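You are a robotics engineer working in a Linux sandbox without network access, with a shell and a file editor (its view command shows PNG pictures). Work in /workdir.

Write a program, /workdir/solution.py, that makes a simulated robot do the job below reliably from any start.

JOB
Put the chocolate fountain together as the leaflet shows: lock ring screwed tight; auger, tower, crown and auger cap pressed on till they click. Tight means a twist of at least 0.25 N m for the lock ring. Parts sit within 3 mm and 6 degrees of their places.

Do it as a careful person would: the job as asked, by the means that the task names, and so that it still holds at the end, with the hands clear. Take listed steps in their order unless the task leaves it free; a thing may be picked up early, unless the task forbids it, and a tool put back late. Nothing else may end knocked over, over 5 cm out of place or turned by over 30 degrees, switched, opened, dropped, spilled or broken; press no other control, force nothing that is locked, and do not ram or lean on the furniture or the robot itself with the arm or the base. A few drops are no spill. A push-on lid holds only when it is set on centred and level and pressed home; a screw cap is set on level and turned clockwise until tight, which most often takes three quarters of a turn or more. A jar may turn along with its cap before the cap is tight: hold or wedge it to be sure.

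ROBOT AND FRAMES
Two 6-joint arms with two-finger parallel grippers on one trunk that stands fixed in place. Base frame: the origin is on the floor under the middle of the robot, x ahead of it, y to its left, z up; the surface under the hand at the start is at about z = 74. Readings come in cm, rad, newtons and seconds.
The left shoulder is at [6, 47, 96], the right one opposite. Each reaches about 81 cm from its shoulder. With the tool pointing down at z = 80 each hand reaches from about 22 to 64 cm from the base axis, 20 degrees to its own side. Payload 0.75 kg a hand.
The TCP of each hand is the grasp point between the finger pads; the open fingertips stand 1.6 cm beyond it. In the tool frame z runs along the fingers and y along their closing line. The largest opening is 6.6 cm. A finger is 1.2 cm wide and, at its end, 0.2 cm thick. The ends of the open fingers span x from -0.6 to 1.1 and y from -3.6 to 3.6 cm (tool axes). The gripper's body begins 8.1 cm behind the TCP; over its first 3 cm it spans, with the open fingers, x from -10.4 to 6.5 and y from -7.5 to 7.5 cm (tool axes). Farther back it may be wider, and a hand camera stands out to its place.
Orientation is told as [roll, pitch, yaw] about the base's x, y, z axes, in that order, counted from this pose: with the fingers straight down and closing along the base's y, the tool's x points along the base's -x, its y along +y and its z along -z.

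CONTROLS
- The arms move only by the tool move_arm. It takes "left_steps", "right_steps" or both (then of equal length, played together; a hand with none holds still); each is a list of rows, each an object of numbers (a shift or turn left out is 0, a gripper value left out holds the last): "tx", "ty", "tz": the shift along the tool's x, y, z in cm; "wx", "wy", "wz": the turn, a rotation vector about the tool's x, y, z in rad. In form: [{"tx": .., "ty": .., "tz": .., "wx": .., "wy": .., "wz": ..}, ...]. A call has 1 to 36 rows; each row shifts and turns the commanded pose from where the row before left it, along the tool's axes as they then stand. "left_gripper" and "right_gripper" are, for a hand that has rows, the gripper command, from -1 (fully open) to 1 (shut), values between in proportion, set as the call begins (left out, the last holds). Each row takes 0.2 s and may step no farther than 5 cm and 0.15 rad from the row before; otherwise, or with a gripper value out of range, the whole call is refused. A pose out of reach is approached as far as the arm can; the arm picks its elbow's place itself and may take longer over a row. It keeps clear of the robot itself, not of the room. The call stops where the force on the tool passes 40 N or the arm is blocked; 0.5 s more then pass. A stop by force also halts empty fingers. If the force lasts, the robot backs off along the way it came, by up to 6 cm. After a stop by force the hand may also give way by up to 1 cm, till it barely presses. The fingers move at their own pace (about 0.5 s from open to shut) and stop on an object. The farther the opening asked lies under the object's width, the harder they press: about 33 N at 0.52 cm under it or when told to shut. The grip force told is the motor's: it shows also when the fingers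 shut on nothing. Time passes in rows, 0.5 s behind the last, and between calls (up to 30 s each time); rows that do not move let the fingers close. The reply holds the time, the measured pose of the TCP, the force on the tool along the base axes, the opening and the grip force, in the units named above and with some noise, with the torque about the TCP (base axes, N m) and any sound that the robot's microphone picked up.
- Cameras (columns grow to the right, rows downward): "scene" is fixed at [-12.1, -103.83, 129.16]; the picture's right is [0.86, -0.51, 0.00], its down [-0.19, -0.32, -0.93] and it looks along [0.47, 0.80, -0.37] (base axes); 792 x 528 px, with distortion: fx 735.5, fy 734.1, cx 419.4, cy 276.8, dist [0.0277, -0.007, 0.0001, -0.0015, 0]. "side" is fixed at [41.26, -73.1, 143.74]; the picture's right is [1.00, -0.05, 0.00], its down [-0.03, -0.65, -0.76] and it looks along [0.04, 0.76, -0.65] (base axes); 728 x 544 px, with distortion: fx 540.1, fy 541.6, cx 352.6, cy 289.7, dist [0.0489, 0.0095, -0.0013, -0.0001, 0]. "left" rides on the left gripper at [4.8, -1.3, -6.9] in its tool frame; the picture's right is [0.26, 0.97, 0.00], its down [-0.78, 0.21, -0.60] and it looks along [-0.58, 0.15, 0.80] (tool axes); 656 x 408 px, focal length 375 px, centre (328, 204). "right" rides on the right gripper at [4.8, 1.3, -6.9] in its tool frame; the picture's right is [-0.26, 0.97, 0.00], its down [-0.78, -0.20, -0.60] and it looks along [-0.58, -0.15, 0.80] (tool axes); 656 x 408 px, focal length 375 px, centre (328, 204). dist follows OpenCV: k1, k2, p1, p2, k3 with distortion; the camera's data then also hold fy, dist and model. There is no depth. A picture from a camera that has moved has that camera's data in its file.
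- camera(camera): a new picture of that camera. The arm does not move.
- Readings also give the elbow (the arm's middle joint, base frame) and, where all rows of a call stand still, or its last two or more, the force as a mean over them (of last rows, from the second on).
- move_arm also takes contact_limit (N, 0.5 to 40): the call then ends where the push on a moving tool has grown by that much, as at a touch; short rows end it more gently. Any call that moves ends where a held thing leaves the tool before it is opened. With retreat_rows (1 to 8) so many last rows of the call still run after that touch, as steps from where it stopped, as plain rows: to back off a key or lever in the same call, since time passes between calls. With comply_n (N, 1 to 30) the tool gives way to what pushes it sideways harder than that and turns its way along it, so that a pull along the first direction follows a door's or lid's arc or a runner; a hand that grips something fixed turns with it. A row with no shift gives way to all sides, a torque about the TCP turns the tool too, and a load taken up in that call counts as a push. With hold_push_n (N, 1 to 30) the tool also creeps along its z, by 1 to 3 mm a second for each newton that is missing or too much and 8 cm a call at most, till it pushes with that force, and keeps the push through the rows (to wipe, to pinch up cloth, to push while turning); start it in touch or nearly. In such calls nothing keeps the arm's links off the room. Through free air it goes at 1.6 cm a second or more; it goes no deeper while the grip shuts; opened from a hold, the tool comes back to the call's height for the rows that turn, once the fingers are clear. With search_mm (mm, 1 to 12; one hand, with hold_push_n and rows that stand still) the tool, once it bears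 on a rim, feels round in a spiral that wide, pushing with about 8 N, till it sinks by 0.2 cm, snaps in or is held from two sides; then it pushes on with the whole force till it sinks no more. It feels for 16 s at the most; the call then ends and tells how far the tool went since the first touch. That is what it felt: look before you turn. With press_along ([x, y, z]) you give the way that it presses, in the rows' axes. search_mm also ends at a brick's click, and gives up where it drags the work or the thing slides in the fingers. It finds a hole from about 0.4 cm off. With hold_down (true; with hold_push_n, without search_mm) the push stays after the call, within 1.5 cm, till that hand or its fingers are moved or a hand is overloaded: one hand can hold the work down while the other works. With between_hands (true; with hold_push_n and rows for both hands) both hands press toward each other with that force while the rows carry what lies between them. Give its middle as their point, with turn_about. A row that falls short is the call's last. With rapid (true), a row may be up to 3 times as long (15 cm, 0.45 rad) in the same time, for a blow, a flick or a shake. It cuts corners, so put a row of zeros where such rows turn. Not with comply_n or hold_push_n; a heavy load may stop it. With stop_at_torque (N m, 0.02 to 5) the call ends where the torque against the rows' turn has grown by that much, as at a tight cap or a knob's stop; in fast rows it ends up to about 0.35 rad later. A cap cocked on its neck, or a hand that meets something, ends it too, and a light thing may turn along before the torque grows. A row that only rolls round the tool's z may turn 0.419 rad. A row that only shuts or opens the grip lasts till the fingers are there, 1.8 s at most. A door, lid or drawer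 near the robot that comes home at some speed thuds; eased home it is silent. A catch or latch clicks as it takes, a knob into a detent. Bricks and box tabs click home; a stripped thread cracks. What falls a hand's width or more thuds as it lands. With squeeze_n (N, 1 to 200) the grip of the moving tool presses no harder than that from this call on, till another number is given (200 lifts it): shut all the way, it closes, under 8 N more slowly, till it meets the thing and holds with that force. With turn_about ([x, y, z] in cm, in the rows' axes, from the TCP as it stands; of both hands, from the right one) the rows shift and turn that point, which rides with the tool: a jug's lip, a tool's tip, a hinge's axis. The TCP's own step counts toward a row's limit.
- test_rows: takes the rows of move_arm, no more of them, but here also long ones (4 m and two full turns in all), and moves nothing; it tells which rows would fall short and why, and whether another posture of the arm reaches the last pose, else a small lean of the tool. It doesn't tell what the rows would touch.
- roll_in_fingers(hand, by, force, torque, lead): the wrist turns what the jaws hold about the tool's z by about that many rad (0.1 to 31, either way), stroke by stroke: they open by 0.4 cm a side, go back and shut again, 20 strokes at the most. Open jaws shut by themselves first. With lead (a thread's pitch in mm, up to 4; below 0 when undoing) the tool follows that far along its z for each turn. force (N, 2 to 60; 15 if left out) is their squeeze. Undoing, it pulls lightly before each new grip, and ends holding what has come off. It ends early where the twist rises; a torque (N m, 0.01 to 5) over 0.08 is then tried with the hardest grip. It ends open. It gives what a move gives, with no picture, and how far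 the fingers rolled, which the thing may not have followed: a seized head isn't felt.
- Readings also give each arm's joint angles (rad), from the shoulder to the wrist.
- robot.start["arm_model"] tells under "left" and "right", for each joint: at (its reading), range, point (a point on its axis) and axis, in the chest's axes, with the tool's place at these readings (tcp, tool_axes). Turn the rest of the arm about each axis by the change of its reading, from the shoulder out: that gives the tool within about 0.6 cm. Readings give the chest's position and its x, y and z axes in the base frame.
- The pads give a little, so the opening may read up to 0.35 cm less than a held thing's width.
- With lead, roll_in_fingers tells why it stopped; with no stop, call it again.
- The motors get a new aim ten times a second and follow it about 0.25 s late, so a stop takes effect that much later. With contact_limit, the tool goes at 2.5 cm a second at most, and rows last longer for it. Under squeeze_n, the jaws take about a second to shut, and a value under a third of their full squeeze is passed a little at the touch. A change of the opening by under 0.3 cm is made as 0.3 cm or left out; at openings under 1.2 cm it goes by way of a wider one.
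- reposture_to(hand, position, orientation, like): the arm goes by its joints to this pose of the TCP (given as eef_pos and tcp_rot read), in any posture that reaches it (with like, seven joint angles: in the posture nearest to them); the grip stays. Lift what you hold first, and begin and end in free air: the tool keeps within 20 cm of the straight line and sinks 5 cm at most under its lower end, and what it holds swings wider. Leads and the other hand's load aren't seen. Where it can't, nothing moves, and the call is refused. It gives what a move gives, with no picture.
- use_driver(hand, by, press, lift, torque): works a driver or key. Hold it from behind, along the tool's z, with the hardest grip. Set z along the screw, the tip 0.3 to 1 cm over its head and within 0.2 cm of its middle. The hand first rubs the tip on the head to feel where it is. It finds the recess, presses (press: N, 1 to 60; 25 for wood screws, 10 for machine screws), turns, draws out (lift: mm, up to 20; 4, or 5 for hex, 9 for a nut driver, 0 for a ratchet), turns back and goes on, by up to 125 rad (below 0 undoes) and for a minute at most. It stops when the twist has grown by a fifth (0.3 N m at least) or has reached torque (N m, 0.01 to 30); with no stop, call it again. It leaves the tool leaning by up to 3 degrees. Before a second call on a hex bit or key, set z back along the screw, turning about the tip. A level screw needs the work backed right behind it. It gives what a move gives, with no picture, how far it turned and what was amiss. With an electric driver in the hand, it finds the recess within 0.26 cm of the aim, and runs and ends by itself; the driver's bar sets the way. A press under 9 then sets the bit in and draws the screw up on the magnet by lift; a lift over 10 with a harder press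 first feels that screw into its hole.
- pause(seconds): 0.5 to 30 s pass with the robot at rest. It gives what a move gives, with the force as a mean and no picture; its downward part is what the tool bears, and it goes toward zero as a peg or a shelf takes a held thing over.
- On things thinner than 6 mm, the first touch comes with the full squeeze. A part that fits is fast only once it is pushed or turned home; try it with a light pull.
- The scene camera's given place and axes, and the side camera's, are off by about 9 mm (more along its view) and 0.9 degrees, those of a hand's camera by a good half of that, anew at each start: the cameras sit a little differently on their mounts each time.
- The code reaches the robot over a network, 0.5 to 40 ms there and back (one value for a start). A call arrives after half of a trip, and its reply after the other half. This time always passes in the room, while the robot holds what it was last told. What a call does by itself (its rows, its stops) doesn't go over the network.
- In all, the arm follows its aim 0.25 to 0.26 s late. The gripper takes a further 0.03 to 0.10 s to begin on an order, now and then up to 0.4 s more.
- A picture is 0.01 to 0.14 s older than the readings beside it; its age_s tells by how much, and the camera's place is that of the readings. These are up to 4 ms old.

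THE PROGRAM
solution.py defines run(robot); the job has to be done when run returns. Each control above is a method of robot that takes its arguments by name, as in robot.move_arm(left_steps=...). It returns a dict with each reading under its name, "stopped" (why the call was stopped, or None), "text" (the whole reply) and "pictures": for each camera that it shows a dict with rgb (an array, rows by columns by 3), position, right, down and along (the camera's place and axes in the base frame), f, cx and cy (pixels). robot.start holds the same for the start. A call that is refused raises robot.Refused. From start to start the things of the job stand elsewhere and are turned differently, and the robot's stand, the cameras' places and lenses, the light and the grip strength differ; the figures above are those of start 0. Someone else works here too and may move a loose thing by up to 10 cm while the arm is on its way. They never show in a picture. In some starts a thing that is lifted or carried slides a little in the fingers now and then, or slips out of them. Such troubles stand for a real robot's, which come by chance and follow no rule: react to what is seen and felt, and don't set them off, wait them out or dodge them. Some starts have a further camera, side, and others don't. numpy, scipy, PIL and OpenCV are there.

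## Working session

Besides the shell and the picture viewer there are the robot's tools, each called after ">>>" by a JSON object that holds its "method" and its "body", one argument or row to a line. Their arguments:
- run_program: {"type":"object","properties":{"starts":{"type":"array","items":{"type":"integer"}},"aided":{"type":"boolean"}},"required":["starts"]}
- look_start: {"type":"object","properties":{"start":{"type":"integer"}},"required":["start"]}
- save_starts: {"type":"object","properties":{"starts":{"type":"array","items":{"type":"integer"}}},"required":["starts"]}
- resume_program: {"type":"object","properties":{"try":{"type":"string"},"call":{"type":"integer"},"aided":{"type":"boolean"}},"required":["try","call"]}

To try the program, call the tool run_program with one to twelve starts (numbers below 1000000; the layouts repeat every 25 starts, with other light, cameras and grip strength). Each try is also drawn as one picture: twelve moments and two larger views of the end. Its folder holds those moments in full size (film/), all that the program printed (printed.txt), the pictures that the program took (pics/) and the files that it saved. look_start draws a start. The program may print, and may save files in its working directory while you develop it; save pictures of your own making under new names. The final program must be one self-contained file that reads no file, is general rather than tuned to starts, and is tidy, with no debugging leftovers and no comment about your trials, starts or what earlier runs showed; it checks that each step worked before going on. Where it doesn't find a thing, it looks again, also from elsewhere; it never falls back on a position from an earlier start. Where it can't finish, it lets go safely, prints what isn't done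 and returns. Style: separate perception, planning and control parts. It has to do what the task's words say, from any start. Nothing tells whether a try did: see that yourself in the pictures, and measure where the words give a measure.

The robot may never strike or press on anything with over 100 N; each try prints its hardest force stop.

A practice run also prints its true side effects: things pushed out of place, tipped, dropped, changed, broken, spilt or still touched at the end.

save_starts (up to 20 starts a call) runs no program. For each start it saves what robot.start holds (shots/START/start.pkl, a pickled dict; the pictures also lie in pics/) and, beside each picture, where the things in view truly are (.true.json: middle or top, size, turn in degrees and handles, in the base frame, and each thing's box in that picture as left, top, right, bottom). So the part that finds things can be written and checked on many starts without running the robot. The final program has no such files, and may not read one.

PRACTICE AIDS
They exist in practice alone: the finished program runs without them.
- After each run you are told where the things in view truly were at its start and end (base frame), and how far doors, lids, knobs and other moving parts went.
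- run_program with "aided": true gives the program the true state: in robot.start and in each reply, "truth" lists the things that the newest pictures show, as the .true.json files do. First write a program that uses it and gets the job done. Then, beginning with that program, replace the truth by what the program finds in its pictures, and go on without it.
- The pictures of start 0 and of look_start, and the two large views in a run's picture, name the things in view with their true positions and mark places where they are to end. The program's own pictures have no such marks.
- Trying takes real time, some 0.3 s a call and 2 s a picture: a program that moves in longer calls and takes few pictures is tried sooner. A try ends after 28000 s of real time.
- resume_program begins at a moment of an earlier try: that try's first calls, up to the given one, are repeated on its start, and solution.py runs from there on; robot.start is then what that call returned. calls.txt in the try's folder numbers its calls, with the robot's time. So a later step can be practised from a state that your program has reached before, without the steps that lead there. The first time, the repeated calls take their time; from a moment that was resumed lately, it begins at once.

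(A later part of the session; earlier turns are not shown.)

```bash
cd /workdir; cat src/5_job.py
```

```text
# ======================================================================================
# The job
# ======================================================================================

class Scout:
    """Takes the arms about the room and looks with their cameras."""

    def __init__(self, rig, planner):
        self.rig, self.planner = rig, planner
        self.scene, self.model, self.arms = rig.scene, rig.model, rig.arms

    def feel(self):
        """Notices a part that has left the fingers."""
        for hand, arm in self.arms.items():
            name = self.model.held(hand)
            if name and not arm.holds(next(step.grip for step in STEPS if step.name == name)):
                self.scene.lose(name)
                raise Setback(f"the {name} has slipped out of the fingers")

    def look(self, hand, names=None):
        self.feel()
        return self.scene.study(self.rig.view(hand), names)

    def room(self, hand, **options):
        return Room(self.scene, hand, [self.arms[OTHER[hand]].q], **options)

    def visit(self, hand, goal):
        """Takes an arm to a posture, if there is a clear way."""
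        arm = self.arms[hand]
        path = self.planner.route(hand, arm.q, goal, arm.width, self.room(hand)) if abs(goal - arm.q).max() > 2 * DEG else []
        for q in path or []:
            arrived = arm.swing(q)
            self.feel()
            if not arrived:
                raise Setback(f"the {hand} arm was stopped on its way")
        return path is not None

    def travel(self, hand, goal):
        """Takes an arm to a posture, and the other out of its way if need be."""
        if self.visit(hand, goal):
            return
        if not self.model.held(OTHER[hand]):
            self.visit(OTHER[hand], self.planner.overhead(OTHER[hand], HOME[OTHER[hand]]))
        if not self.visit(hand, goal):
            raise Setback(f"the {hand} arm has no clear way")

    def go_home(self, hand):
        self.travel(hand, self.planner.overhead(hand, HOME[hand]))

    def back_off(self, hand):
        """Draws an empty hand out from among the things."""
        arm = self.arms[hand]
        for goal in (backed(arm.pose, STANDOFF), shifted(arm.pose, Z * LIFT), backed(arm.pose, STANDOFF / 2)):
            if self.model.line(hand, arm.q, None, goal, 1.2):
                return arm.slide(None, goal, free=False)

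    def survey(self):
        """Looks the table over, and calibrates the cameras and the arms on what they see."""
        views = []
        for hand in HANDS:
            self.arms[hand].swing(self.planner.overhead(hand, HOME[hand]))
        for hand in HANDS:
            for spot in OVERVIEWS[hand] + [HOME[hand]]:
                self.arms[hand].swing(self.planner.overhead(hand, spot))
                views.append(self.rig.view(hand))
            self.model.mounts[hand] = measure_mount(hand, [(view.image, view.widths[hand]) for view in views[-7::2]])
        self.scene.take_stock(views)
        self.model.moved_to(self.rig.joints)

    def vantages(self, target, distance, elevations):
        """Takes the empty hands in turn to places, well apart, from which they see a point."""
        hands, taken = [hand for hand in HANDS if not self.model.held(hand)], []
        options = [(cost, hand, q, bearing) for hand in hands for cost, q, bearing
                   in self.planner.viewpoints(hand, target, distance, elevations, Room(self.scene, hand))]
        for _, hand, q, bearing in sorted(options, key=lambda option: option[0]):
            if all(np.cos(bearing - other) < 0.6 for other in taken) and self.approach(hand, q):
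                taken.append(bearing)
                yield hand

    def approach(self, hand, q):
        """Takes an empty hand to a posture to look from, with the other one out of the way."""
        if not self.model.held(OTHER[hand]):
            self.go_home(OTHER[hand])
        self.arms[hand].grip(OPENING)
        return self.room(hand).clearance(q, OPENING) > 2 and self.visit(hand, q)

    def find(self, name):
        """Looks for a part round its last place, then all over the table. Tells whether it was found."""
        model, scene = self.model, self.scene
        nearby = self.vantages(model.pose(name)[:3, 3], 36, (62, 74, 86)) if name in model.parents else []
        all_over = (hand for hand in HANDS for spot in OVERVIEWS[hand] + [HOME[hand]]
                    if not model.held(hand) and self.approach(hand, self.planner.overhead(hand, spot)))
        for hand in itertools.chain(itertools.islice(nearby, 3), all_over):
            view = self.rig.view(hand)
            scene.study(view, model.parents.keys() - {name})
            scene.carve(view)
            aloft = name in scene.fallen or model.parents.get(name) == "base"
            if (any(scene.search([view], name, toppled) for toppled in {False, name in scene.fallen})
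                    or aloft and scene.search_fountain(view, name, self.planner.ledges(name))):
                middle = apply(model.pose(name), SHAPES[name].middle)
                if any(self.look(eye).get(name) for eye in itertools.islice(self.vantages(middle, 28, (45, 60)), 2)):
                    scene.terrain.clear_around(apply(model.pose(name), SHAPES[name].inside))
                    return True
                scene.doubtful.add(name)
        return False

    def watch(self, hand, target, names, postures, unlike):
        """Takes a hand to where its camera best sees some parts, off a bearing and clear of the other arm's postures."""
        self.arms[hand].grip(OPENING)
        options = sorted(((cost + 2 * np.cos(bearing - unlike) ** 2, q) for cost, q, bearing
                          in self.planner.viewpoints(hand, target, 22, (14, 26, 38), Room(self.scene, hand, postures))),
                         key=lambda option: option[0])[:40]
        options.sort(key=lambda option: option[0] - 3 * np.sqrt(self.scene.outlook(hand, option[1], self.rig.widths, names)).sum())
        if not any(self.visit(hand, q) for _, q in options[:6]):
            self.go_home(hand)


class Job:
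    """Works through the leaflet."""

    HOVER, STRIDE, ATTEMPTS = 0.35, 2.0, 7

    def __init__(self, robot):
        self.rig = Rig(robot)
        self.scene, self.model, self.arms = self.rig.scene, self.rig.model, self.rig.arms
        self.planner = Planner(self.scene)
        self.scout = Scout(self.rig, self.planner)
        self.grasp, self.tight, self.clicks = None, False, 0

    @property
    def arm(self):
        """The arm that works on the present part."""
        return self.arms[self.grasp.hand]

    # ---------------------------------------------------------------- where a part is

    def level(self, name, host, height):
        """The pose that a part has at a height on another part's axis."""
        return upright_on(self.model.pose(host) @ frame(Z * height), self.model.pose(name))

    def height(self, name, host):
        return (inverse(self.model.pose(host)) @ self.model.pose(name))[2, 3]

    def is_past(self, step, host, height):
        """Whether the part is on the fountain's axis and through a gate."""
        x, y, z = (inverse(self.model.pose(host)) @ self.model.pose(step.name))[:3, 3]
        return np.hypot(x, y) < 0.6 and z < height - 0.3

    def is_seated(self, step):
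        pose, seat = self.model.pose(step.name), self.level(step.name, step.host, step.seat)
        miss = apply(pose, SHAPES[step.name].middle) - apply(seat, SHAPES[step.name].middle)
        return norm(miss[:2]) < 0.3 and abs(miss[2]) < 0.27 and pose[:3, 2] @ seat[:3, 2] > np.cos(5 * DEG)

    def is_fast(self, step):
        return {"rest": True, "screw": self.tight, "click": self.rig.clicks > self.clicks}[step.finish]

    def check(self, step):
        """Looks at the part and the fountain with both cameras. Tells whether the part was seen."""
        name, fountain = step.name, ["base", *self.scene.fixed]
        for _ in range(2):
            verdicts = [self.scout.look(eye, [name] + fountain) for eye in (self.grasp.hand, OTHER[self.grasp.hand])]
            missed = [names[0] for names in ([name], fountain)
                      if {verdict.get(other) for verdict in verdicts for other in names} - {None} == {False}]
            if not missed:
                return any(verdict.get(name) for verdict in verdicts)
            for other in missed:
                self.model.loosen(other, 3 * self.scene.disturbance(other))
        self.scene.doubtful.update(other for other in missed if self.model.parents[other] not in HANDS)
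        raise Setback(f"the {missed[-1]} is not where it should be")

    def watch(self, step, host, height, aside=0.0):
        """Has the free hand watch a spot on the fountain's axis, square to the other camera or aside from that."""
        name, model, hand = step.name, self.model, self.grasp.hand
        descent = model.line(hand, self.arm.q, model.local(name), self.level(name, step.host, step.seat), 4) or []
        target = apply(model.pose(host), Z * (height + 1))
        heading = np.arctan2(*(target - model.camera(hand)[:3, 3])[1::-1])
        self.scout.watch(OTHER[hand], target, [name, host], [self.arm.q] + descent, heading + aside)

    # ---------------------------------------------------------------- taking and letting go

    def reach_for(self, step, grasps, short=0.0):
        """Brings the open fingers to the part by the best of some grasps, or short of it by a height."""
        name, scout, doubts = step.name, self.scout, set(self.scene.doubtful)
        if not grasps:
            self.scene.doubtful.add(name)
            raise Setback(f"the {name} is out of reach")
        self.grasp = grasp = grasps[0]
        scout.go_home(OTHER[grasp.hand])
        self.arm.grip(OPENING if short else grasp.hold.opening)
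        scout.travel(grasp.hand, grasp.approach)
        for gap in (2.5, 0, None):
            if not scout.look(grasp.hand).get(name) and gap is not None:
                self.scene.doubtful.add(name)
            if self.scene.doubtful - doubts:
                raise Setback(f"the {min(self.scene.doubtful - doubts)} is not where it was")
            goal = shifted(spun(self.model.pose(name), grasp.spin), short * Z)
            if gap == 0:
                self.arm.grip(grasp.hold.opening)
            if gap is not None:
                self.arm.slide(grasp.rider, shifted(goal, -gap * (goal @ inverse(grasp.rider))[:3, 2]))
        self.arm.settle(grasp.rider, goal, 0.12, 0.1 + short / 3, 1.2 * DEG, 4)

    def take(self, step):
        """Closes a hand on the part, wherever that is."""
        name, model = step.name, self.model
        self.reach_for(step, self.planner.grasps(step))
        self.arm.grip(step.shut)
        if not self.arm.holds(step.grip) or self.arm.width > self.grasp.hold.width + 0.6:
            self.scene.doubtful.add(name)
            self.planner.failures.append((name, self.grasp))
            raise Setback(f"the fingers have missed the {name}")
        pose = upright_on(model.pose(name), self.arm.pose @ self.grasp.rider)
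        model.place(name, self.grasp.hand, pose,
                    Scene.about_grip(inverse(self.arm.pose) @ pose, spread_of((0.15, 0.1, 0.15), (0.03, 0.05, 0.03))))

    def let_go(self, name, parent):
        pose = self.model.pose(name)
        self.arm.grip(self.grasp.hold.opening)
        self.model.place(name, parent, pose, spread_of((0.06, 0.06, 0.2), 0.015))
        self.scout.back_off(self.grasp.hand)

    def put_down(self, name):
        """Takes the part off the fountain, if it is over it, and sets it on a free spot of the table."""
        model, arm, hand = self.model, self.arm, self.grasp.hand
        offset = model.pose(name)[:3, 3] - model.pose("base")[:3, 3]
        if norm(offset[:2]) < 3 and offset[2] < self.planner.top(name) + 1:
            arm.slide(model.local(name), shifted(model.pose(name), Z * (self.planner.top(name) + 2 - offset[2])), free=False)
        self.scout.go_home(OTHER[hand])
        for rest, above in itertools.islice(self.planner.free_places(hand, self.scout.room(hand)), 8):
            if self.scout.visit(hand, above):
                self.scout.look(hand, [name])
                arm.slide(model.local(name), shifted(upright_on(rest, model.pose(name)), -0.2 * Z), pace=0.6, free=False)
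                self.scene.fallen.add(name)
                return self.let_go(name, None)
        raise Setback(f"there is no place to put the {name} down")

    # ---------------------------------------------------------------- putting a part on

    def bring(self, step):
        """Lifts the part and holds it over the fountain's axis."""
        name, model, arm, hand = step.name, self.model, self.arm, self.grasp.hand
        self.clicks, start = self.rig.clicks, arm.pose
        arm.slide(None, shifted(start, Z * LIFT))
        for _ in range(3):
            if self.scout.look(hand, [name]).get(name) is not False:
                break
            model.loosen(name, 3 * self.scene.disturbance(name))
        else:
            arm.slide(None, start, free=False)
            self.let_go(name, None)
            self.scene.lose(name)
            raise Setback(f"the {name} is not seen between the fingers")
        cost, arrival = min(self.planner.arrivals(step, hand, model.local(name), self.grasp.hold.opening, Room(self.scene, hand)),
                            key=lambda item: item[0], default=(np.inf, None))
        if cost == np.inf:
            raise Setback(f"the {name} sits awkwardly in the fingers")
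        self.scout.travel(hand, arrival)
        self.watch(step, *step.gates[0][:2], aside=np.pi / 2)
        self.check(step)
        arm.slide(model.local(name), self.level(name, "base", self.planner.top(name) + 1))
        self.check(step)

    def lower(self, step, host, height):
        """Takes the part along the axis to a height, in strides, and backs up where it catches."""
        name, model, arm = step.name, self.model, self.arm
        for catches in range(4):
            arm.settle(model.local(name), self.level(name, host, self.height(name, host)), 0.15, 0.5, 1 * DEG, 3)
            while True:
                goal = max(height, self.height(name, host) - self.STRIDE)
                arm.slide(model.local(name), self.level(name, host, goal), pace=0.8)
                self.scout.look(self.grasp.hand, [name, host])
                if self.height(name, host) > goal + 0.7:
                    break
                if self.height(name, host) < height + 0.3 or goal == height:
                    return
            arm.slide(model.local(name), self.level(name, host, self.height(name, host) + 0.7), pace=0.8)
            self.check(step)
        raise Setback(f"the {name} catches on its way down")

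    def thread(self, step, host, height, play):
        """Takes the part through a tight spot."""
        name, model, arm = step.name, self.model, self.arm
        for attempt in range(9):
            if attempt % 3 == 0:
                self.watch(step, host, height, aside=(0, 0.8, -0.8)[attempt // 3])
                self.check(step)
            self.lower(step, host, height + self.HOVER)
            self.check(step)
            arm.settle(model.local(name), self.level(name, host, height + self.HOVER), 0.08, 0.25, tries=4)
            arm.slide(model.local(name), self.level(name, host, height - 0.8), pace=0.3, free=False)
            self.check(step)
            if not self.is_past(step, host, height):
                arm.sweep(model.local(name), self.level(name, host, height - 0.7))
                self.check(step)
            if self.is_past(step, host, height):
                return
            arm.slide(model.local(name), self.level(name, host, height + self.HOVER), pace=0.8, free=False)
        raise Setback(f"the {name} does not go on")

    def set_down(self, step):
        """Lowers a part onto its seat, and eases it home where it sticks."""
        name, model, arm = step.name, self.model, self.arm
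        for attempt in range(4):
            if attempt:
                arm.sweep(model.local(name), self.level(name, step.host, step.seat - 0.3 * attempt))
            arm.slide(model.local(name), self.level(name, step.host, step.seat - 0.2), pace=0.5, free=False)
            self.check(step)
            if self.height(name, step.host) < step.seat + 0.2:
                return

    def press(self, step, point):
        """Bears on a point of the tool, harder and harder, till the part clicks."""
        for force in (6, 11, 16, 20, 24, 28, 32, 36):
            if self.is_fast(step) or not self.arm.push(-Z * force, point):
                break
            self.scout.feel()
        self.arm.relax()

    def press_in_grip(self, step):
        name, model = step.name, self.model
        if not self.is_fast(step):
            self.arm.slide(model.local(name), self.level(name, step.host, step.seat), pace=0.3, free=False)
        self.press(step, apply(model.local(name), Z * self.grasp.hold.height))
        self.check(step)

    def press_from_above(self, step):
        """Pushes a part home with the fingertips, where it might slip through a grip."""
        self.reach_for(step, self.planner.prods(step), short=0.5)
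        grasp = self.grasp
        self.arm.slide(grasp.rider, shifted(spun(self.model.pose(step.name), grasp.spin), -0.25 * Z), pace=0.3, free=False)
        self.press(step, np.array([0.8, 0, FINGERTIP]))
        self.scout.back_off(grasp.hand)
        self.arm.grip(OPENING)

    def screw(self, step):
        """Turns the lock ring down stroke by stroke until it is tight."""
        name, model, arm, grasp = step.name, self.model, self.arm, self.grasp
        hand, room = grasp.hand, Room(self.scene, grasp.hand)

        def here():
            return self.level(name, "base", self.height(name, "base"))

        turning = [q for way in (1, -1) for q in self.planner.arc(hand, arm.q, grasp.rider, here(), way, room)[::-3]]
        self.scout.watch(OTHER[hand], here()[:3, 3], [name, "base"], [arm.q] + turning, 0.0)
        self.check(step)
        room = self.scout.room(hand)
        for _ in range(40):
            rider = model.local(name)
            stroke = self.planner.arc(hand, arm.q, rider, here(), -1, room)
            arm.push(-8 * Z, rider[:3, 3], rows=2)
            stopped = not arm.follow(stroke, free=False, lead=arm.lead(-8 * Z, rider[:3, 3]), stop_at_torque=0.2)
            arm.relax()
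            self.check(step)
            seated, rider, goal = stopped and self.height(name, "base") < step.seat + 0.15, model.local(name), here()
            arm.grip(grasp.hold.width + 1.3)
            back = self.planner.arc(hand, arm.q, grasp.rider, goal, 1, room)
            arm.follow(back[:len(back) // 2 + 2] if seated else back)
            arm.settle(grasp.rider, goal, 0.12, 0.12, 1 * DEG, 4)
            arm.grip(0)
            model.place(name, hand, upright_on(goal, arm.pose @ rider), spread_of(0.05, 0.01))
            self.tight = seated and arm.wrench(model.local(name), here()) > 0.38
            if self.tight:
                return

    # ---------------------------------------------------------------- the steps

    def put_on(self, step):
        """Takes the part through its gates, and on into its seat if the same grip will do."""
        name, was_on = step.name, self.is_past(step, *step.gates[-1][:2])
        self.take(step)
        if not self.is_past(step, *step.gates[0][:2]):
            self.bring(step)
        for gate in step.gates:
            if not self.is_past(step, *gate[:2]):
                self.thread(step, *gate)
        if step.finish == "rest":
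            self.set_down(step)
        elif step.finish == "click" and not step.prod:
            self.press_in_grip(step)
        elif step.finish == "screw" and was_on:
            self.screw(step)
        self.let_go(name, "base")

    def mount(self, step):
        """Takes a step on from where its part is now, and checks the outcome."""
        name, scene = step.name, self.scene
        for other in [name, "base", *scene.doubtful]:
            if other not in self.model.parents or other in scene.doubtful:
                if not self.scout.find(other) and other in (name, "base"):
                    raise Setback(f"the {other} is nowhere to be seen")
        if not self.is_past(step, *step.gates[-1][:2]) and (step.prod or step.finish == "screw"):
            self.put_on(step)
            self.check(step)
        if not (self.is_seated(step) and self.is_fast(step)):
            if step.prod and self.is_past(step, *step.gates[-1][:2]):
                self.press_from_above(step)
            else:
                self.put_on(step)
            if not self.check(step):
                scene.doubtful.add(name)
                raise Setback(f"the {name} is not to be seen on the fountain")
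        if not (self.is_seated(step) and self.is_fast(step)):
            self.planner.failures.append((name, self.grasp))
            raise Setback(f"the {name} is not home")
        scene.fix(name, self.level(name, step.host, step.seat))

    def recover(self, step):
        """Gets the hands free after a setback."""
        name, scout = step.name, self.scout
        if self.model.parents.get(name) in HANDS and not self.arm.holds(step.grip):
            self.scene.lose(name)
        if self.model.parents.get(name) in HANDS:
            self.arm.relax()
            self.planner.failures.append((name, self.grasp))
            if self.is_past(step, *step.gates[-1][:2]):
                return self.let_go(name, "base")
            return self.put_down(name)
        for hand, arm in self.arms.items():
            if arm.width < OPENING - 0.2 or scout.room(hand).clearance(arm.q, arm.width) < 1.5:
                arm.grip(max(arm.width, self.grasp.hold.opening if self.grasp else OPENING))
                scout.back_off(hand)

    def accomplish(self, step):
        """Tries a step until it has worked. Tells whether it has."""
        self.clicks = self.rig.clicks
        for attempt in range(self.ATTEMPTS):
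            try:
                if attempt:
                    self.recover(step)
                self.mount(step)
                return True
            except Setback as setback:
                print(f"{step.name}: {setback}")
        return False

    def withdraw(self, step):
        """Lets go of what is held, and takes both hands clear."""
        actions = [lambda: self.recover(step)] * 3 * (step.name not in self.scene.fixed)
        for action in actions + [lambda hand=hand: self.scout.go_home(hand) for hand in HANDS if not self.model.held(hand)]:
            try:
                action()
            except Setback as setback:
                print(setback)

    def run(self):
        self.scout.survey()
        for step in STEPS:
            if not self.accomplish(step):
                break
        self.withdraw(step)
        undone = [step.name for step in STEPS if step.name not in self.scene.fixed]
        print("Not put on: " + ", ".join(undone) if undone else "The fountain is put together.")


def run(robot):
    Job(robot).run()
```

```bash
cd /workdir; sed -n 1,360p src/2_perception.py
```

```text
# ======================================================================================
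# Perception
# ======================================================================================

def pixels(points):
    """Where points in the camera's frame lie in its picture."""
    return points[..., :2] / np.maximum(points[..., 2:], 0.2) * FOCAL + CENTRE


def pixel_jacobian(points, pivot):
    """How those pixels move when the points are shifted, or turned about a pivot."""
    x, y, z = points.T
    shift = FOCAL * np.stack([np.c_[1 / z, 0 * z, -x / z ** 2], np.c_[0 * z, 1 / z, -y / z ** 2]], 1)
    return np.concatenate([shift, np.cross((points - pivot)[:, None], shift)], 2)


def lookup(image, uv):
    """The image's values at pixels; zero outside of it."""
    u, v = np.round(uv[..., 0]).astype(int), np.round(uv[..., 1]).astype(int)
    inside = (u >= 0) & (v >= 0) & (u < PICTURE[1]) & (v < PICTURE[0])
    return image[np.where(inside, v, 0), np.where(inside, u, 0)] * inside


def blur(image, sigma):
    return cv2.GaussianBlur(image, (0, 0), sigma)


class Image:
    """A picture's edges and colours."""

    BINS = 8

    def __init__(self, rgb):
        level = np.log(rgb.astype(np.float32) + 25)
        red, green, blue = np.moveaxis(level, 2, 0)
        self.features = np.dstack([blur(level.mean(2), 0.8), 2 * blur(green - red, 1.1),
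                                   2 * blur(green - blue, 1.1)])
        gx, gy = (cv2.Sobel(blur(self.features, 0.8), -1, *order) / 8 for order in ((1, 0), (0, 1)))
        xx, xy, yy = (gx * gx).sum(2), (gx * gy).sum(2), (gy * gy).sum(2)
        angles = np.arange(self.BINS, dtype=np.float32) * np.float32(np.pi / self.BINS)
        across = np.sqrt([abs(np.cos(a) ** 2 * xx + np.sin(2 * a) * xy + np.sin(a) ** 2 * yy) for a in angles])
        strength = np.maximum(across - np.roll(across, self.BINS // 2, 0), 0)
        self.edges = np.float16(strength / (strength + 0.025))
        self.colours = self._colours(rgb)

    def _colours(self, rgb):
        light, over_red, over_blue = np.moveaxis(self.features, 2, 0) / np.array([1, 2, 2])[:, None, None]
        greenness, warmth = over_red + over_blue, over_blue - over_red
        green = (greenness > 0.17) & (abs(warmth) < 0.22) & (light > 4.4)
        if green.sum() < 2000:
            green = light > 4.4
        usual, cast, bright = (np.median(v[green]) if green.any() else 0 for v in (greenness, warmth, light))
        floor = np.where(rgb[..., 1] > 250, 0.07, np.clip(usual - 0.1, 0.11, 0.2))
        table = (greenness > floor) & (abs(warmth - cast) < 0.1) & (light > bright - 0.95)
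        table = cv2.morphologyEx(table.astype(np.uint8), cv2.MORPH_OPEN, np.ones((3, 3), np.uint8)) > 0
        warm = warmth - cast > 0.17
        return {"table": table, "steel": ~table & ~warm & (light > bright - 0.9),
                "black": ~warm & (light < bright - 0.45), "red": warm & (over_red < -0.35),
                "maroon": warm & (over_red < -0.05) & (over_blue < 0.25), "gold": warm & (over_blue > 0.17)}

    def edge_score(self, uv, normals):
        """How well sets of points (last but one axis) lie on edges across their normals."""
        bins = np.round(np.arctan2(normals[:, 1], normals[:, 0]) * self.BINS / np.pi).astype(int) % self.BINS
        u = np.clip(uv[..., 0] + 0.5, 0, PICTURE[1] - 1).astype(int)
        v = np.clip(uv[..., 1] + 0.5, 0, PICTURE[0] - 1).astype(int)
        return self.edges[bins, v, u].mean(-1, dtype=np.float32)

    def nearest_edges(self, uv, normals, width):
        """Offsets along the normals to the likeliest edges, and those edges' strengths."""
        offsets = np.arange(-np.ceil(1.7 * width) - 2, np.ceil(1.7 * width) + 3)
        profile = 0
        for along in (-1.5, 0, 1.5):
            at = np.float32((uv + along * normals[:, ::-1] * [-1, 1])[:, None] + offsets[:, None] * normals[:, None])
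            profile += cv2.remap(self.features, at[..., 0], at[..., 1], cv2.INTER_LINEAR,
                                 borderMode=cv2.BORDER_REPLICATE) / 3
        slope = np.linalg.norm(profile[:, 2:] - profile[:, :-2], axis=2)
        before, peak, after, offsets = slope[:, :-2], slope[:, 1:-1], slope[:, 2:], offsets[2:-2]
        score = (np.minimum(peak, 0.15 + 0.1 * peak) * (peak >= before) * (peak >= after)
                 * np.exp(-0.5 * (offsets / width) ** 2))
        best = np.arange(len(uv)), score.argmax(1)
        fine = 0.5 * (before - after)[best] / ((before - 2 * peak + after)[best] - 1e-9)
        return offsets[best[1]] + np.clip(fine, -0.6, 0.6), peak[best] * (score[best] > 0)


@dataclass
class Fit:
    """A model laid on a picture: its pose in the camera's frame and how well that is known."""
    pose: np.ndarray
    information: np.ndarray
    pull: np.ndarray
    quality: float
    count: int


def fit_edges(trace, start, spread):
    """Moves a model from a start pose, within its spread, onto the edges of pictures.

    trace(pose) gives, for each picture, the model's edge points and tangents in the camera's frame.
    """
    def sample(pose):
        found = []
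        for image, points, tangents in trace(pose):
            jacobian = pixel_jacobian(points, pose[:3, 3])
            along = np.einsum("nij,nj->ni", jacobian[..., :3], tangents) + 1e-9
            normals = unit(along[:, ::-1] * [1, -1])
            found.append((image, pixels(points), normals, jacobian, np.einsum("ni,nij->nj", normals, jacobian),
                          np.maximum(1, 0.035 * FOCAL / points[:, 2])))
        return found if sum(len(item[1]) for item in found) >= 16 else None

    def search(found):
        slopes = np.vstack([item[4] for item in found]) @ root
        _, sizes, directions = np.linalg.svd(slopes / np.sqrt(len(slopes)), full_matrices=False)
        step = max(1.8, (np.prod(np.maximum(6 * sizes[:3], 2)) / 12000) ** (1 / 3))
        grid = np.array(list(itertools.product(*(np.arange(-(3 * s // step), 3 * s // step + 1) * step / s
                                                 for s in sizes[:3] + 1e-9))))
        changes = np.float32(grid @ directions[:3] @ root.T)
        score = -0.004 * (grid ** 2).sum(1)
        for image, uv, normals, jacobian, _, _ in found:
            few = slice(None, None, len(uv) // 90 + 1)
            moves = (changes @ np.float32(jacobian[few]).reshape(-1, 6).T).reshape(len(grid), -1, 2)
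            score += image.edge_score(np.float32(uv[few]) + moves, normals[few]) * len(uv) / len(slopes)
        return changes[score.argmax()].astype(float)

    root = np.linalg.cholesky(spread + 1e-12 * np.eye(6))
    stiffness, change = np.linalg.inv(root @ root.T), np.zeros(6)
    for width in (None, 3, 2, 1.5, 1.2):
        pose = nudged(start, change)
        found = sample(pose)
        if found is None:
            return None
        if width is None:
            change = search(found)
            continue
        slopes, slack = (np.concatenate([item[k] for item in found]) for k in (4, 5))
        offsets, strengths = np.hstack([image.nearest_edges(uv, normals, width * np.sqrt(np.median(slack)))
                                        for image, uv, normals, *_ in found])
        trust = np.minimum(strengths / 0.1, 1) * (strengths > 0.03) * min(2, 160 / len(slopes))
        step = np.zeros(6)
        for _ in range(4):
            weights = trust / (1 + ((slopes @ step - offsets) / (0.4 * width * slack)) ** 2)
            information, pull = slopes.T @ (slopes * weights[:, None]), slopes.T @ (weights * offsets)
            step = np.linalg.solve(information + stiffness, pull - stiffness @ change)
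        change = change + step
    matched = (abs(slopes @ step - offsets) < slack) & (strengths > 0.04)
    return Fit(nudged(start, change), information, pull - information @ step, matched.mean(), len(slopes))


def fit_part(shape, trace, start, spread):
    """Like fit_edges, for a part whose turn about its own axis is unknown and of no interest."""
    if len(shape.PHASES) == 1:
        return fit_edges(trace, start, spread)
    spin = np.r_[0, 0, 0, start[:3, 2]]
    fits = [fit_edges(trace, start @ frame(axes=rotation(phase * Z)), spread + 0.3 ** 2 * np.outer(spin, spin))
            for phase in shape.PHASES]
    fit = max(filter(None, fits), key=lambda fit: fit.quality, default=None)
    if fit:
        spin = np.r_[0, 0, 0, fit.pose[:3, 2]]
        forget = np.eye(6) - np.outer(fit.information @ spin, spin) / (spin @ fit.information @ spin + 1e-6)
        fit.information, fit.pull = forget @ fit.information, forget @ fit.pull
    return fit


def measure_mount(hand, shots):
    """The hand camera's pose in the tool's frame, from the fingers in (image, opening) pairs."""
    def trace(tool):
        for image, width in shots:
            points, tangents = [], []
            for side, (a, b) in itertools.product((1, -1), FINGER_EDGES):
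                a, b = (end * [1, side, 1] + side * Y * width / 2 for end in (a, b))
                along = np.linspace(0.12, 0.88, 8) if norm(b - a) < 2 else np.linspace(0.04, 0.96, 22)
                points.append(a + along[:, None] * (b - a))
                tangents.append(np.tile(unit(b - a), (len(along), 1)))
            points, tangents = apply(tool, np.vstack(points)), np.vstack(tangents) @ tool[:3, :3].T
            inside = (abs(pixels(points) - CENTRE) < CENTRE - 4).all(1)
            yield image, points[inside], tangents[inside]

    nominal = inverse(nominal_mount(hand))
    lever = np.block([[np.eye(3), -skew(nominal[:3, 3])], [np.zeros((3, 3)), np.eye(3)]])
    spread = lever @ np.diag([0.4, 0.4, 0.7, 0.007, 0.007, 0.007]) ** 2 @ lever.T
    starts = [shifted(nominal, [0, 0, depth]) for depth in (0, -1, 1, -2, 2)]
    best = max(filter(None, (fit_edges(trace, start, spread) for start in starts)), key=lambda fit: fit.quality)
    return inverse(best.pose)


class Model:
    """Kalman filter over the errors of both arms and the poses of the parts.

    An arm's errors are its joints' offsets, its foot's shift and tilt, an offset of the tool and
    some play that changes as it moves. A part rides on the table (None), on a hand or on the base.
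    """

    ARM = np.r_[[0.03] * 6, [0.35] * 3, [0.005] * 2, [0.1] * 3, [0.003] * 3, [0.04] * 3, [0.0015] * 3]

    def __init__(self, chains):
        self.chains = chains
        self.mounts = {hand: nominal_mount(hand) for hand in HANDS}
        self.slots = {hand: np.arange(23) + 23 * i for i, hand in enumerate(HANDS)}
        self.slots.update({name: np.arange(6) + 46 + 6 * i for i, name in enumerate(SHAPES)})
        self.state = np.zeros(46 + 6 * len(SHAPES))
        self.covariance = np.zeros((len(self.state),) * 2)
        self.parents, self.anchors, self.joints = {}, {}, {}
        for hand in HANDS:
            self.reset(hand, np.diag(self.ARM ** 2))

    def reset(self, name, covariance):
        slot = self.slots[name]
        self.covariance[slot], self.covariance[:, slot] = 0, 0
        self.loosen(name, covariance)

    def loosen(self, name, covariance):
        self.covariance[np.ix_(self.slots[name], self.slots[name])] += covariance

    def moved_to(self, joints):
        """Takes note of new joint readings; what was known of the play fades with the way gone."""
        for hand, q in joints.items():
            kept = np.exp(-norm(q - self.joints.get(hand, q)) / 0.3)
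            play = self.slots[hand][17:]
            self.state[play] *= kept
            self.covariance[play] *= kept
            self.covariance[:, play] *= kept
            self.loosen(hand, np.diag((1 - kept ** 2) * (self.ARM * np.r_[[0.01] * 17, [1] * 6]) ** 2))
        self.joints = dict(joints)

    def _errors(self, hand):
        e, shoulder = self.state[self.slots[hand]], self.chains[hand].shoulder
        foot = nudged(frame(shoulder), np.r_[e[6:11], 0]) @ frame(-shoulder)
        return e[:6], foot, nudged(frame(), e[11:17] + e[17:])

    def arm(self, hand, q):
        """The tool's true pose and the joints' places at joint readings q."""
        offsets, foot, tool = self._errors(hand)
        pose, places, _ = self.chains[hand].forward(q + offsets)
        return foot @ pose @ tool, apply(foot, places)

    def tool(self, hand):
        return self.arm(hand, self.joints[hand])[0]

    def camera(self, hand):
        return self.tool(hand) @ self.mounts[hand]

    def postures(self, hand, pose):
        """The joint readings within the limits at which the tool truly has a pose."""
        offsets, foot, tool = self._errors(hand)
        found = [q - offsets for q in self.chains[hand].solutions(inverse(foot) @ pose @ inverse(tool))]
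        return [q for q in found if (q > Chain.LOW + 0.03).all() and (q < Chain.HIGH - 0.03).all()]

    def miss(self, hand, q, rider, goal):
        """How far a frame that rides on the tool is from a goal, and how the joints move it, in the goal's axes."""
        pose, back = self.arm(hand, q)[0] @ rider, np.kron(np.eye(2), goal[:3, :3].T)
        slopes = self.chains[hand].jacobian(q + self.state[self.slots[hand][:6]], pose[:3, 3])
        return back @ difference(goal, pose), back @ slopes

    def reach(self, hand, q, rider, goal, roll=None):
        """Joint readings near q that put the rider, or else the tool itself, on the goal; None if there are none.

        With the wrist nearly straight, small turns would swing the forearm's roll wildly. So the tool's axes
        give way a little, and a part, being round, gives way about its own axis.
        """
        weights = 1 / np.array([0.01] * 3 + ([0.04] * 3 if rider is None else [0.001, 0.001, 0.06]))
        roll, firmness = (q[3], 6) if roll is None else (roll, 2)
        for attempt in range(14):
            error, slopes = self.miss(hand, q, frame() if rider is None else rider, goal)
            if attempt > 5:
                roll, firmness = q[3], 100
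            step = np.linalg.lstsq(np.vstack([slopes * weights[:, None], firmness * np.eye(6)[3]]),
                                   np.r_[error * weights, firmness * (roll - q[3])], rcond=None)[0]
            q = q + step * min(1.0, 0.4 / (norm(step) + 1e-9))
            if norm(step) < 0.004:
                within = (q > Chain.LOW + 0.03).all() and (q < Chain.HIGH - 0.03).all()
                return q if within and norm(error[:3]) < 0.4 and norm(error[3:5]) < 0.1 else None
        return None

    def line(self, hand, q, rider, goal, pace):
        """Joint readings that take the rider, or else the tool, straight to the goal in steps of a pace, or None."""
        def pose(q):
            return self.arm(hand, q)[0] @ (frame() if rider is None else rider)

        start, path = pose(q), [q]
        change = difference(goal, start)
        count = int(max(norm(change[:3]), 20 * norm(change[3:])) / pace) + 1
        for k in range(1, count + 1):
            waypoint = upright_on(nudged(start, change * k / count), nudged(pose(path[-1]), change / count))
            path.append(self.reach(hand, path[-1], rider, waypoint))
            if path[-1] is None:
                return None
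        return path[1:]

    def _frame_of(self, parent):
        return frame() if parent is None else self.tool(parent) if parent in HANDS else self.pose(parent)

    def local(self, name):
        return nudged(self.anchors[name], self.state[self.slots[name]])

    def pose(self, name):
        return self._frame_of(self.parents[name]) @ self.local(name)

    def place(self, name, parent, pose, covariance):
        self.parents[name], self.anchors[name] = parent, inverse(self._frame_of(parent)) @ pose
        self.state[self.slots[name]] = 0
        self.reset(name, covariance)

    def held(self, hand):
        return next((name for name, parent in self.parents.items() if parent == hand), None)

    def _twists(self, name):
        """How a hand or a part moves with the state, as twists about the base frame's origin."""
        def about(origin, axes):
            return np.block([[axes, skew(origin) @ axes], [np.zeros((3, 3)), axes]])

        twists = np.zeros((6, len(self.state)))
        if name in HANDS:
            chain, tool = self.chains[name], self.tool(name)
            q = self.joints[name] + self.state[self.slots[name][:6]]
            at_tool = about(tool[:3, 3], tool[:3, :3])
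            twists[:, self.slots[name]] = np.hstack([chain.jacobian(q, np.zeros(3)),
                                                     about(chain.shoulder, np.eye(3))[:, :5], at_tool, at_tool])
        elif name is not None:
            twists += self._twists(self.parents[name])
            twists[:, self.slots[name]] = about(self.pose(name)[:3, 3], self._frame_of(self.parents[name])[:3, :3])
        return twists

    def sight(self, hand, name):
        """A part's pose in a hand camera's frame, and its derivative by the state."""
        camera, pose = self.camera(hand), self.pose(name)
        back = camera[:3, :3].T
        convert = np.block([[back, -back @ skew(pose[:3, 3])], [np.zeros((3, 3)), back]])
        return inverse(camera) @ pose, convert @ (self._twists(name) - self._twists(hand))

    def absorb(self, hand, name, fit, loose, disturbance):
        """Takes a fit in. If it shows a disturbance, first widens the spread of the loose part that has moved."""
        ray, depth = unit(fit.pose[:3, 3]), norm(fit.pose[:3, 3])
        floor = np.diag([0.008] * 3 + [0.002] * 3) ** 2
        floor[:3, :3] += np.outer(ray, ray) * (0.002 * depth) ** 2
        soften = np.linalg.inv(np.eye(6) + fit.information @ floor)
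        information, pull = soften @ fit.information, soften @ fit.pull

        def linearise():
            pose, slopes = self.sight(hand, name)
            return np.r_[pose[:3, 3] - fit.pose[:3, 3], skew(fit.pose[:3, 2]) @ pose[:3, 2]], slopes

        def surprise(spread):
            blend, force = np.eye(6) + information @ spread, pull - information @ error
            return np.linalg.slogdet(blend)[1] - force @ spread @ np.linalg.solve(blend, force)

        error, slopes = linearise()
        spread, own = slopes @ self.covariance @ slopes.T, slopes[:, self.slots[loose]]
        disturbed = surprise(spread) > surprise(spread + own @ disturbance @ own.T) + 8
        if disturbed:
            self.loosen(loose, disturbance)
        before = self.state.copy()
        for _ in range(3):
            error, slopes = linearise()
            gain = self.covariance @ slopes.T
            gain = gain @ np.linalg.inv(np.eye(6) + information @ slopes @ gain)
            self.state = before + gain @ (pull - information @ (error - slopes @ (self.state - before)))
        self.covariance -= gain @ information @ slopes @ self.covariance
        self.covariance = (self.covariance + self.covariance.T) / 2
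        return disturbed
```

```bash
cd /workdir; sed -n 361,720p src/2_perception.py
```

```text
class Terrain:
    """Upper bounds on the height of whatever else stands about, carved out by sights of bare table."""

    CORNER, CELLS, LEVELS = np.array([-10.0, -80.0, TABLE]), (105, 160), 50
    DECK_EDGE, DECK_HEIGHT, NEAR_EDGE = 21.5, 9.5, 28

    def __init__(self):
        self.cells = np.moveaxis(np.indices(self.CELLS), 0, 2) + self.CORNER[:2]
        self.heights = np.full(self.CELLS, float(self.LEVELS))
        x, y = np.moveaxis(self.cells, 2, 0)
        self.heights[(x < self.NEAR_EDGE) & (abs(y) < 61)] = 0
        self.deck = (x < self.DECK_EDGE) * self.DECK_HEIGHT
        self.field = None

    def carve(self, camera, bare):
        bare = cv2.erode(bare.astype(np.uint8), np.ones((3, 3), np.uint8)) > 0
        for level in (0, 1, 2, 3, 4, 6, 8, 10, 13, 16, 20, 24):
            higher = self.heights > level
            points = apply(inverse(camera), np.c_[self.cells[higher], np.full(higher.sum(), TABLE + level)])
            free = lookup(bare, pixels(points)) & (points[:, 2] > 1)
            self.heights[higher] = np.where(free, level, self.heights[higher])
        self.field = None

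    def clear_around(self, points):
        near = cKDTree(points[:, :2]).query(self.cells, distance_upper_bound=3)[0] < 3
        self.heights[near], self.field = 0, None

    def distance(self, points):
        if self.field is None:
            heights = self.heights.copy()
            for i in range(1, len(heights)):  # the leaflet leans away from the robot
                heights[i] = np.minimum(heights[i], heights[i - 1] + 2.5)
            heights = np.maximum(grey_opening(grey_closing(heights, 4), 3), self.deck)
            self.field = distance_transform_edt(np.arange(1, self.LEVELS + 1) > heights[..., None])
        index = np.clip(np.round(points - self.CORNER), 0, np.array(self.field.shape) - 1).astype(int)
        return self.field[tuple(index.T)]


@dataclass
class View:
    """A hand camera's picture with the readings that go with it."""
    hand: str
    image: Image
    joints: dict
    widths: dict


def spread_of(shift, turn):
    return np.diag(np.r_[np.broadcast_to(shift, 3), np.broadcast_to(turn, 3)] ** 2.0)


def spacing_for(name, pose):
    """How far apart to sample a part's edges at a pose in the camera's frame."""
    return max(norm(apply(pose, SHAPES[name].middle)), 6) * (3 + SHAPES[name].radius / 2) / FOCAL


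def resting_poses(name, toppled):
    """The ways in which a part may lie on the table, at the table's origin."""
    shape = SHAPES[name]
    lying = {"tower": (96 * DEG, 2.2), "auger": (np.pi / 2, 0.95)}.get(name, (np.pi / 2, shape.radius))
    standing = [frame(Z * TABLE)]
    turned_over = [frame(Z * (TABLE + shape.height), DOWNWARD)]
    on_side = [frame(Z * (TABLE + lying[1]), rotation(yaw * Z) @ rotation(lying[0] * Y)) @ frame(-shape.middle)
               for yaw in np.arange(0, 360, 10 if shape.height > 10 else 30) * DEG]
    if shape.height > 10 and name != "base":
        return on_side + standing * (name == "tower" and toppled)
    if toppled and name in ("auger cap", "crown"):
        return standing + turned_over + on_side
    return standing


class Scene:
    """Keeps the model and the terrain up to date from pictures."""

    GOOD, SURE = 0.55, 0.72

    def __init__(self, chains):
        self.model, self.terrain = Model(chains), Terrain()
        self.doubtful, self.fallen, self.fixed = set(), set(), []

    def robot_solids(self, hand, width):
        tool, places = self.model.arm(hand, self.model.joints[hand])
        forearm = frame(places[4], rotation_onto(Z, unit(places[2] - places[4])))
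        return ([apply(tool, solid) for solid in fingers(width) + GRIPPER]
                + [apply(forearm, slab((-3.2, 3.2), (-3.2, 3.2), (-2, 32)))])

    def unblocked(self, view):
        """The pixels that neither hand covers."""
        into_camera = inverse(self.model.camera(view.hand))
        own = [apply(self.model.tool(view.hand), solid) for solid in fingers(view.widths[view.hand])]
        mask = np.zeros(PICTURE, np.uint8)
        for solid in own + self.robot_solids(OTHER[view.hand], view.widths[OTHER[view.hand]]):
            near, far = apply(into_camera, solid)
            points = np.vstack([near + u * (far - near) for u in np.linspace(0, 1, 21)])
            uv = np.clip(pixels(points[points[:, 2] > 0.8]), -5000, 5000)
            if len(uv) > 2:
                cv2.fillConvexPoly(mask, cv2.convexHull(np.round(uv).astype(np.int32)), 1)
        mask[:2], mask[-2:], mask[:, :2], mask[:, -2:] = 1, 1, 1, 1
        return cv2.dilate(mask, np.ones((9, 9), np.uint8)) == 0

    def tracer(self, view, name, free):
        """A function that gives a part's visible edges at a pose in the camera's frame."""
        shape, into_camera = SHAPES[name], inverse(self.model.camera(view.hand))
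        others = [(SHAPES[other], into_camera @ self.model.pose(other))
                  for other in self.model.parents if other != name and other not in self.doubtful]
        squash, holder = np.eye(4), self.model.parents.get(name)
        if name == "sealing ring" and holder in HANDS:
            across = self.model.local(name)[1, :3]
            squash[:3, :3] -= max(0.0, 0.98 - view.widths[holder] / (2 * shape.radius)) * np.outer(across, across)

        def trace(pose):
            pose = pose @ squash
            eye = np.linalg.inv(pose)[:3, 3]
            points, tangents = shape.contour(eye, spacing_for(name, pose))
            inside = apply(pose, points)
            keep = lookup(free, pixels(inside)) & (inside[:, 2] > 1)
            keep[keep] = ~shape.hides(points[keep], eye, 0.15)
            rays = unit(inside)
            for other, place in others:
                near = keep & (np.linalg.norm(rays @ skew(apply(place, other.middle)), axis=1) < other.size)
                if near.any():
                    back = inverse(place)
                    keep[near] = ~other.hides(apply(back, inside[near]), back[:3, 3], 0.05)
            yield view.image, inside[keep], tangents[keep] @ pose[:3, :3].T
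        return trace

    def outlook(self, hand, q, widths, names):
        """The shares of some parts' edges that a hand's camera would see at joint readings q."""
        joints = self.model.joints
        self.model.joints = {**joints, hand: q}
        view = View(hand, None, self.model.joints, widths)
        free, shares = self.unblocked(view), []
        for name in names:
            pose = inverse(self.model.camera(hand)) @ self.model.pose(name)
            whole = len(SHAPES[name].contour(inverse(pose)[:3, 3], spacing_for(name, pose))[0])
            shares.append(len(next(self.tracer(view, name, free)(pose))[1]) / whole)
        self.model.joints = joints
        return np.array(shares)

    def disturbance(self, name):
        """How a part may have moved unnoticed, in its parent's frame."""
        parent, local = self.model.parents[name], self.model.local(name)
        if parent in HANDS:
            return self.about_grip(local, spread_of((0.4, 0.05, 0.4), (0.03, 0.12, 0.03)))
        if parent == "base":
            return spread_of((0.1, 0.1, 0.4), 0.04)
        return spread_of((0.4, 0.4, 0.01), (0.01, 0.01, 0.06) if abs(local[2, 2]) < 0.5 else
                         0.03 if name == "auger" else 0.002)

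    @staticmethod
    def about_grip(local, spread):
        """A spread of shifts and turns about the fingertips, as one about the held part's origin."""
        lever = np.eye(6)
        lever[:3, 3:] = -skew(local[:3, 3] - Z)
        return lever @ spread @ lever.T

    def coloured(self, view, name, pose, free, unseen=1.0):
        """The shares of a part's unblocked pixels that are not table, and that have its colour."""
        uv = pixels(apply(pose, SHAPES[name].inside))
        uv = uv[lookup(free, uv)]
        if len(uv) < 4:
            return unseen, unseen
        colours = view.image.colours
        return 1 - lookup(colours["table"], uv).mean(), lookup(colours[SHAPES[name].colour], uv).mean()

    def track(self, view, name, free):
        """Fits a part where it is expected. Tells whether it is there, or None if it is out of sight."""
        model = self.model
        pose, slopes = model.sight(view.hand, name)
        loose = "base" if name in self.fixed else name
        own, disturbance = slopes[:, model.slots[loose]], self.disturbance(loose)
        spread = slopes @ model.covariance @ slopes.T
        trace = self.tracer(view, name, free)
        if len(next(trace(pose))[1]) < 24:
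            return None
        fits = [fit_part(SHAPES[name], trace, pose, spread + share * own @ disturbance @ own.T) for share in (0.02, 1)]
        fits = [fit for fit in fits if fit and fit.count >= 24]
        if not fits:
            return None
        fit = fits[-1] if fits[-1].quality > fits[0].quality + 0.08 else fits[0]
        self.report(view, name, fit)
        covered = self.coloured(view, name, fit.pose, free)[0]
        if fit.quality < (self.GOOD if covered > 0.5 else self.SURE):
            if covered < 0.2 and fit.quality < 0.4 and model.parents[name] is None and name != "auger":
                self.doubtful.add(name)
            return False
        model.absorb(view.hand, name, fit, loose, disturbance)
        return True

    def report(self, view, name, fit):
        pass

    def candidates(self, view, name, free, toppled):
        """The resting poses at which a part would best fill a patch of its colour on bare table."""
        shape, colours, model = SHAPES[name], view.image.colours, self.model
        camera = model.camera(view.hand)
        into_camera = inverse(camera)
        step = 0.4 if shape.size < 3.2 else 0.6
        spots = np.mgrid[24:85:step, -62:64:step, 0:1].reshape(3, -1).T
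        spots = spots[np.linalg.norm(spots[:, :2] - camera[:2, 3], axis=1) < 1.5 * (camera[2, 3] - TABLE) + 5]
        known = np.zeros(PICTURE, np.uint8)
        for other in model.parents.keys() - self.doubtful - {name}:
            rim = apply(into_camera @ model.pose(other), SHAPES[other].hull)
            if rim[:, 2].min() > 1:
                cv2.fillConvexPoly(known, cv2.convexHull(np.round(pixels(rim)).astype(np.int32)), 1)
        free = free & (known == 0)
        tinted = cv2.dilate(np.uint8(colours[shape.colour] & free), np.ones((7, 7), np.uint8)) > 0
        moves, directions = np.float32(spots @ camera[:3, :3]), np.float32(circles([(1, 0)], 16)[:, :2])
        found = []
        for rest in resting_poses(name, toppled):
            inside, hull = (np.float32(apply(into_camera @ rest, points)) for points in (shape.inside, shape.hull))
            likely = np.flatnonzero(lookup(tinted, pixels(inside[::27] + moves[:, None])).any(1))
            few = pixels(inside[::7] + moves[likely, None])
            likely = likely[(lookup(tinted, few).mean(1) > 0.3) & (lookup(colours["table"], few).mean(1) < 0.55)]
            rim = np.float32(pixels(hull + moves[likely, None]))
            rim = np.take_along_axis(rim, (rim @ directions.T).argmax(1)[..., None], 1) + 4 * directions
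            seen = lookup(free, rim)
            bare = (seen & lookup(colours["table"], rim)).sum(1) / (seen.sum(1) + 0.3 * (~seen).sum(1))
            likely, bare = likely[bare > 0.5], bare[bare > 0.5]
            uv = pixels(inside + moves[likely, None])
            seen = lookup(free, uv)
            filled = (seen & ~lookup(colours["table"], uv)).sum(1) / (seen.sum(1) + 0.2 * (~seen).sum(1))
            score = filled * bare * (lookup(colours[shape.colour], uv).sum(1) > 0.25 * seen.sum(1))
            found += [(score[i], shifted(rest, spots[likely[i]])) for i in np.argsort(-score)[:60] if score[i] > 0.4]
        best = []
        for score, pose in sorted(found, key=lambda item: -item[0]):
            if len(best) < 6 and all(np.abs(apply(pose, shape.hull[:1] * Z) - apply(other, shape.hull[:1] * Z)).max() > 1.5
                                     or pose[:3, 2] @ other[:3, 2] < 0.9 for _, other in best):
                best.append((score, pose))
        return best

    def spot(self, view, name, free, toppled=False):
        """A part's best fit anywhere on the table in a picture: (merit, resting pose, fit) or None."""
        camera, standing_auger = self.model.camera(view.hand), name == "auger" and not toppled
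        turn = np.kron(np.eye(2), camera[:3, :3].T)
        found = []
        for score, pose in self.candidates(view, "block" if standing_auger else name, free, toppled):
            pose = shifted(pose, Z * 0.5 * standing_auger)
            spread = spread_of(0.6, (0.03, 0.03, 0.1 if abs(pose[2, 2]) < 0.5 else 0.03))
            trace = self.tracer(view, name, free)
            fit = fit_part(SHAPES[name], trace, inverse(camera) @ pose, turn @ spread @ turn.T)
            if fit and fit.count >= 22:
                whole = len(SHAPES[name].contour(inverse(fit.pose)[:3, 3], spacing_for(name, fit.pose))[0])
                if fit.quality > 0.65 and fit.count > (0.15 if standing_auger else 0.4) * whole:
                    found.append((fit.quality * score * min(1.0, 1.5 * fit.count / whole), pose, fit))
        return max(found, key=lambda item: item[0], default=None)

    def search_fountain(self, view, name, heights):
        """Looks for a fallen part on the fountain's axis and in the basin, and enters it into the model."""
        model, shape, free = self.model, SHAPES[name], self.unblocked(view)
        camera, base = model.camera(view.hand), model.pose("base")
        poses = [base @ frame(Z * height) for height in heights]
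        if "basin" in self.fixed and shape.colour != "steel":
            floor = [base @ frame(axes=rotation(angle * Z)) @ frame([radius, 0, 6.6 + slope * 1.5], rotation(-slope * Y))
                     for angle in np.arange(36) * 10 * DEG for radius in np.arange(1.5 + shape.radius, 7.5, 0.7)
                     for slope in [np.clip((radius + shape.radius - 5.5) * 0.12, 0, 0.6)]]
            poses += sorted(floor, key=lambda pose: -self.coloured(view, name, inverse(camera) @ pose, free, 0.0)[1])[:6]
        turn, spread = np.kron(np.eye(2), camera[:3, :3].T), spread_of((0.4, 0.4, 0.4), (0.12, 0.12, 0.001))
        fits = [(fit_part(shape, self.tracer(view, name, free), inverse(camera) @ pose, turn @ spread @ turn.T), pose)
                for pose in poses]
        fits = [(fit, pose) for fit, pose in fits if fit and fit.count >= 40 and fit.quality > 0.62
                and self.coloured(view, name, fit.pose, free)[1] > 0.4]
        if not fits:
            return False
        fit, pose = max(fits, key=lambda item: item[0].quality)
        self.report(view, name + " on fountain", fit)
        model.place(name, "base", pose, spread)
        model.absorb(view.hand, name, fit, name, np.zeros((6, 6)))
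        self.doubtful.discard(name)
        return True

    def adopt(self, view, name, pose, fit):
        """Enters a spotted part into the model."""
        spread = (spread_of((5, 5, 0.3), (0.02, 0.02, 0.3)) if abs(pose[2, 2]) < 0.5 else
                  spread_of((5, 5, 0.02), 0.012 if name == "auger" else 0.001))
        self.model.place(name, None, pose, spread)
        self.model.absorb(view.hand, name, fit, name, np.zeros((6, 6)))
        self.doubtful.discard(name)
        self.move_block_along(name)

    def move_block_along(self, name):
        model = self.model
        if name == "auger" and model.parents[name] is None and model.pose(name)[2, 2] > 0.9:
            model.place("block", None, frame([*model.pose(name)[:2, 3], TABLE]), np.zeros((6, 6)))

    def study(self, view, names=None):
        """Updates the model from a picture. Tells for the parts in sight whether they are there."""
        model = self.model
        model.moved_to(view.joints)
        free, verdicts = self.unblocked(view), {}
        for name in SHAPES:
            if name in model.parents and name != "block" and (names is None or name in names):
                verdict = self.track(view, name, free)
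                if verdict is not None:
                    verdicts[name] = verdict
                if verdict:
                    self.doubtful.discard(name)
                    self.move_block_along(name)
        return verdicts

    def search(self, views, name, toppled=False):
        """Looks for a part in all of some pictures, and enters its best sighting into the model."""
        sightings = []
        for view in views:
            self.model.moved_to(view.joints)
            found = self.spot(view, name, self.unblocked(view), toppled)
            if found:
                sightings.append((*found, view))
        if not sightings:
            return False
        merit, pose, fit, view = max(sightings, key=lambda item: item[0])
        self.model.moved_to(view.joints)
        self.report(view, name + " spotted %.2f" % merit, fit)
        self.adopt(view, name, pose, fit)
        return True

    def take_stock(self, views):
        """Finds the parts in overview pictures, and calibrates the arms on them."""
        model = self.model
        for name in SHAPES:
            if name not in model.parents and name != "block" and self.search(views, name):
                for view in views:
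                    self.study(view, [name])
        for hand in HANDS:
            model.reset(hand, np.diag(model.ARM ** 2))
        for name in model.parents:
            lying = abs(model.pose(name)[2, 2]) < 0.5
            model.reset(name, spread_of((2, 2, 0.3), 0.05) if lying else
                        spread_of((2, 2, 0.01), 0.012 if name == "auger" else 0.001))
        votes = [self.study(view) for view in views]
        for name in model.parents.keys() - {"block"}:
            if sum(vote.get(name) is True for vote in votes) <= sum(vote.get(name) is False for vote in votes) / 2:
                self.doubtful.add(name)
        for view in views:
            self.carve(view)
        for name in model.parents:
            self.terrain.clear_around(apply(model.pose(name), SHAPES[name].inside))

    def lose(self, name):
        """Notes that a part has left the fingers."""
        self.model.place(name, None, frame([*self.model.pose(name)[:2, 3], TABLE]), spread_of(0.5, 0.02))
        self.doubtful.add(name)
        self.fallen.add(name)

    def fix(self, name, pose):
        """Notes that a part sits in its place on the fountain."""
        self.model.place(name, "base", pose, spread_of(0.05, 0.004))
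        self.fixed.append(name)

    def carve(self, view):
        self.model.moved_to(view.joints)
        self.terrain.carve(self.model.camera(view.hand), view.image.colours["table"] & self.unblocked(view))
```

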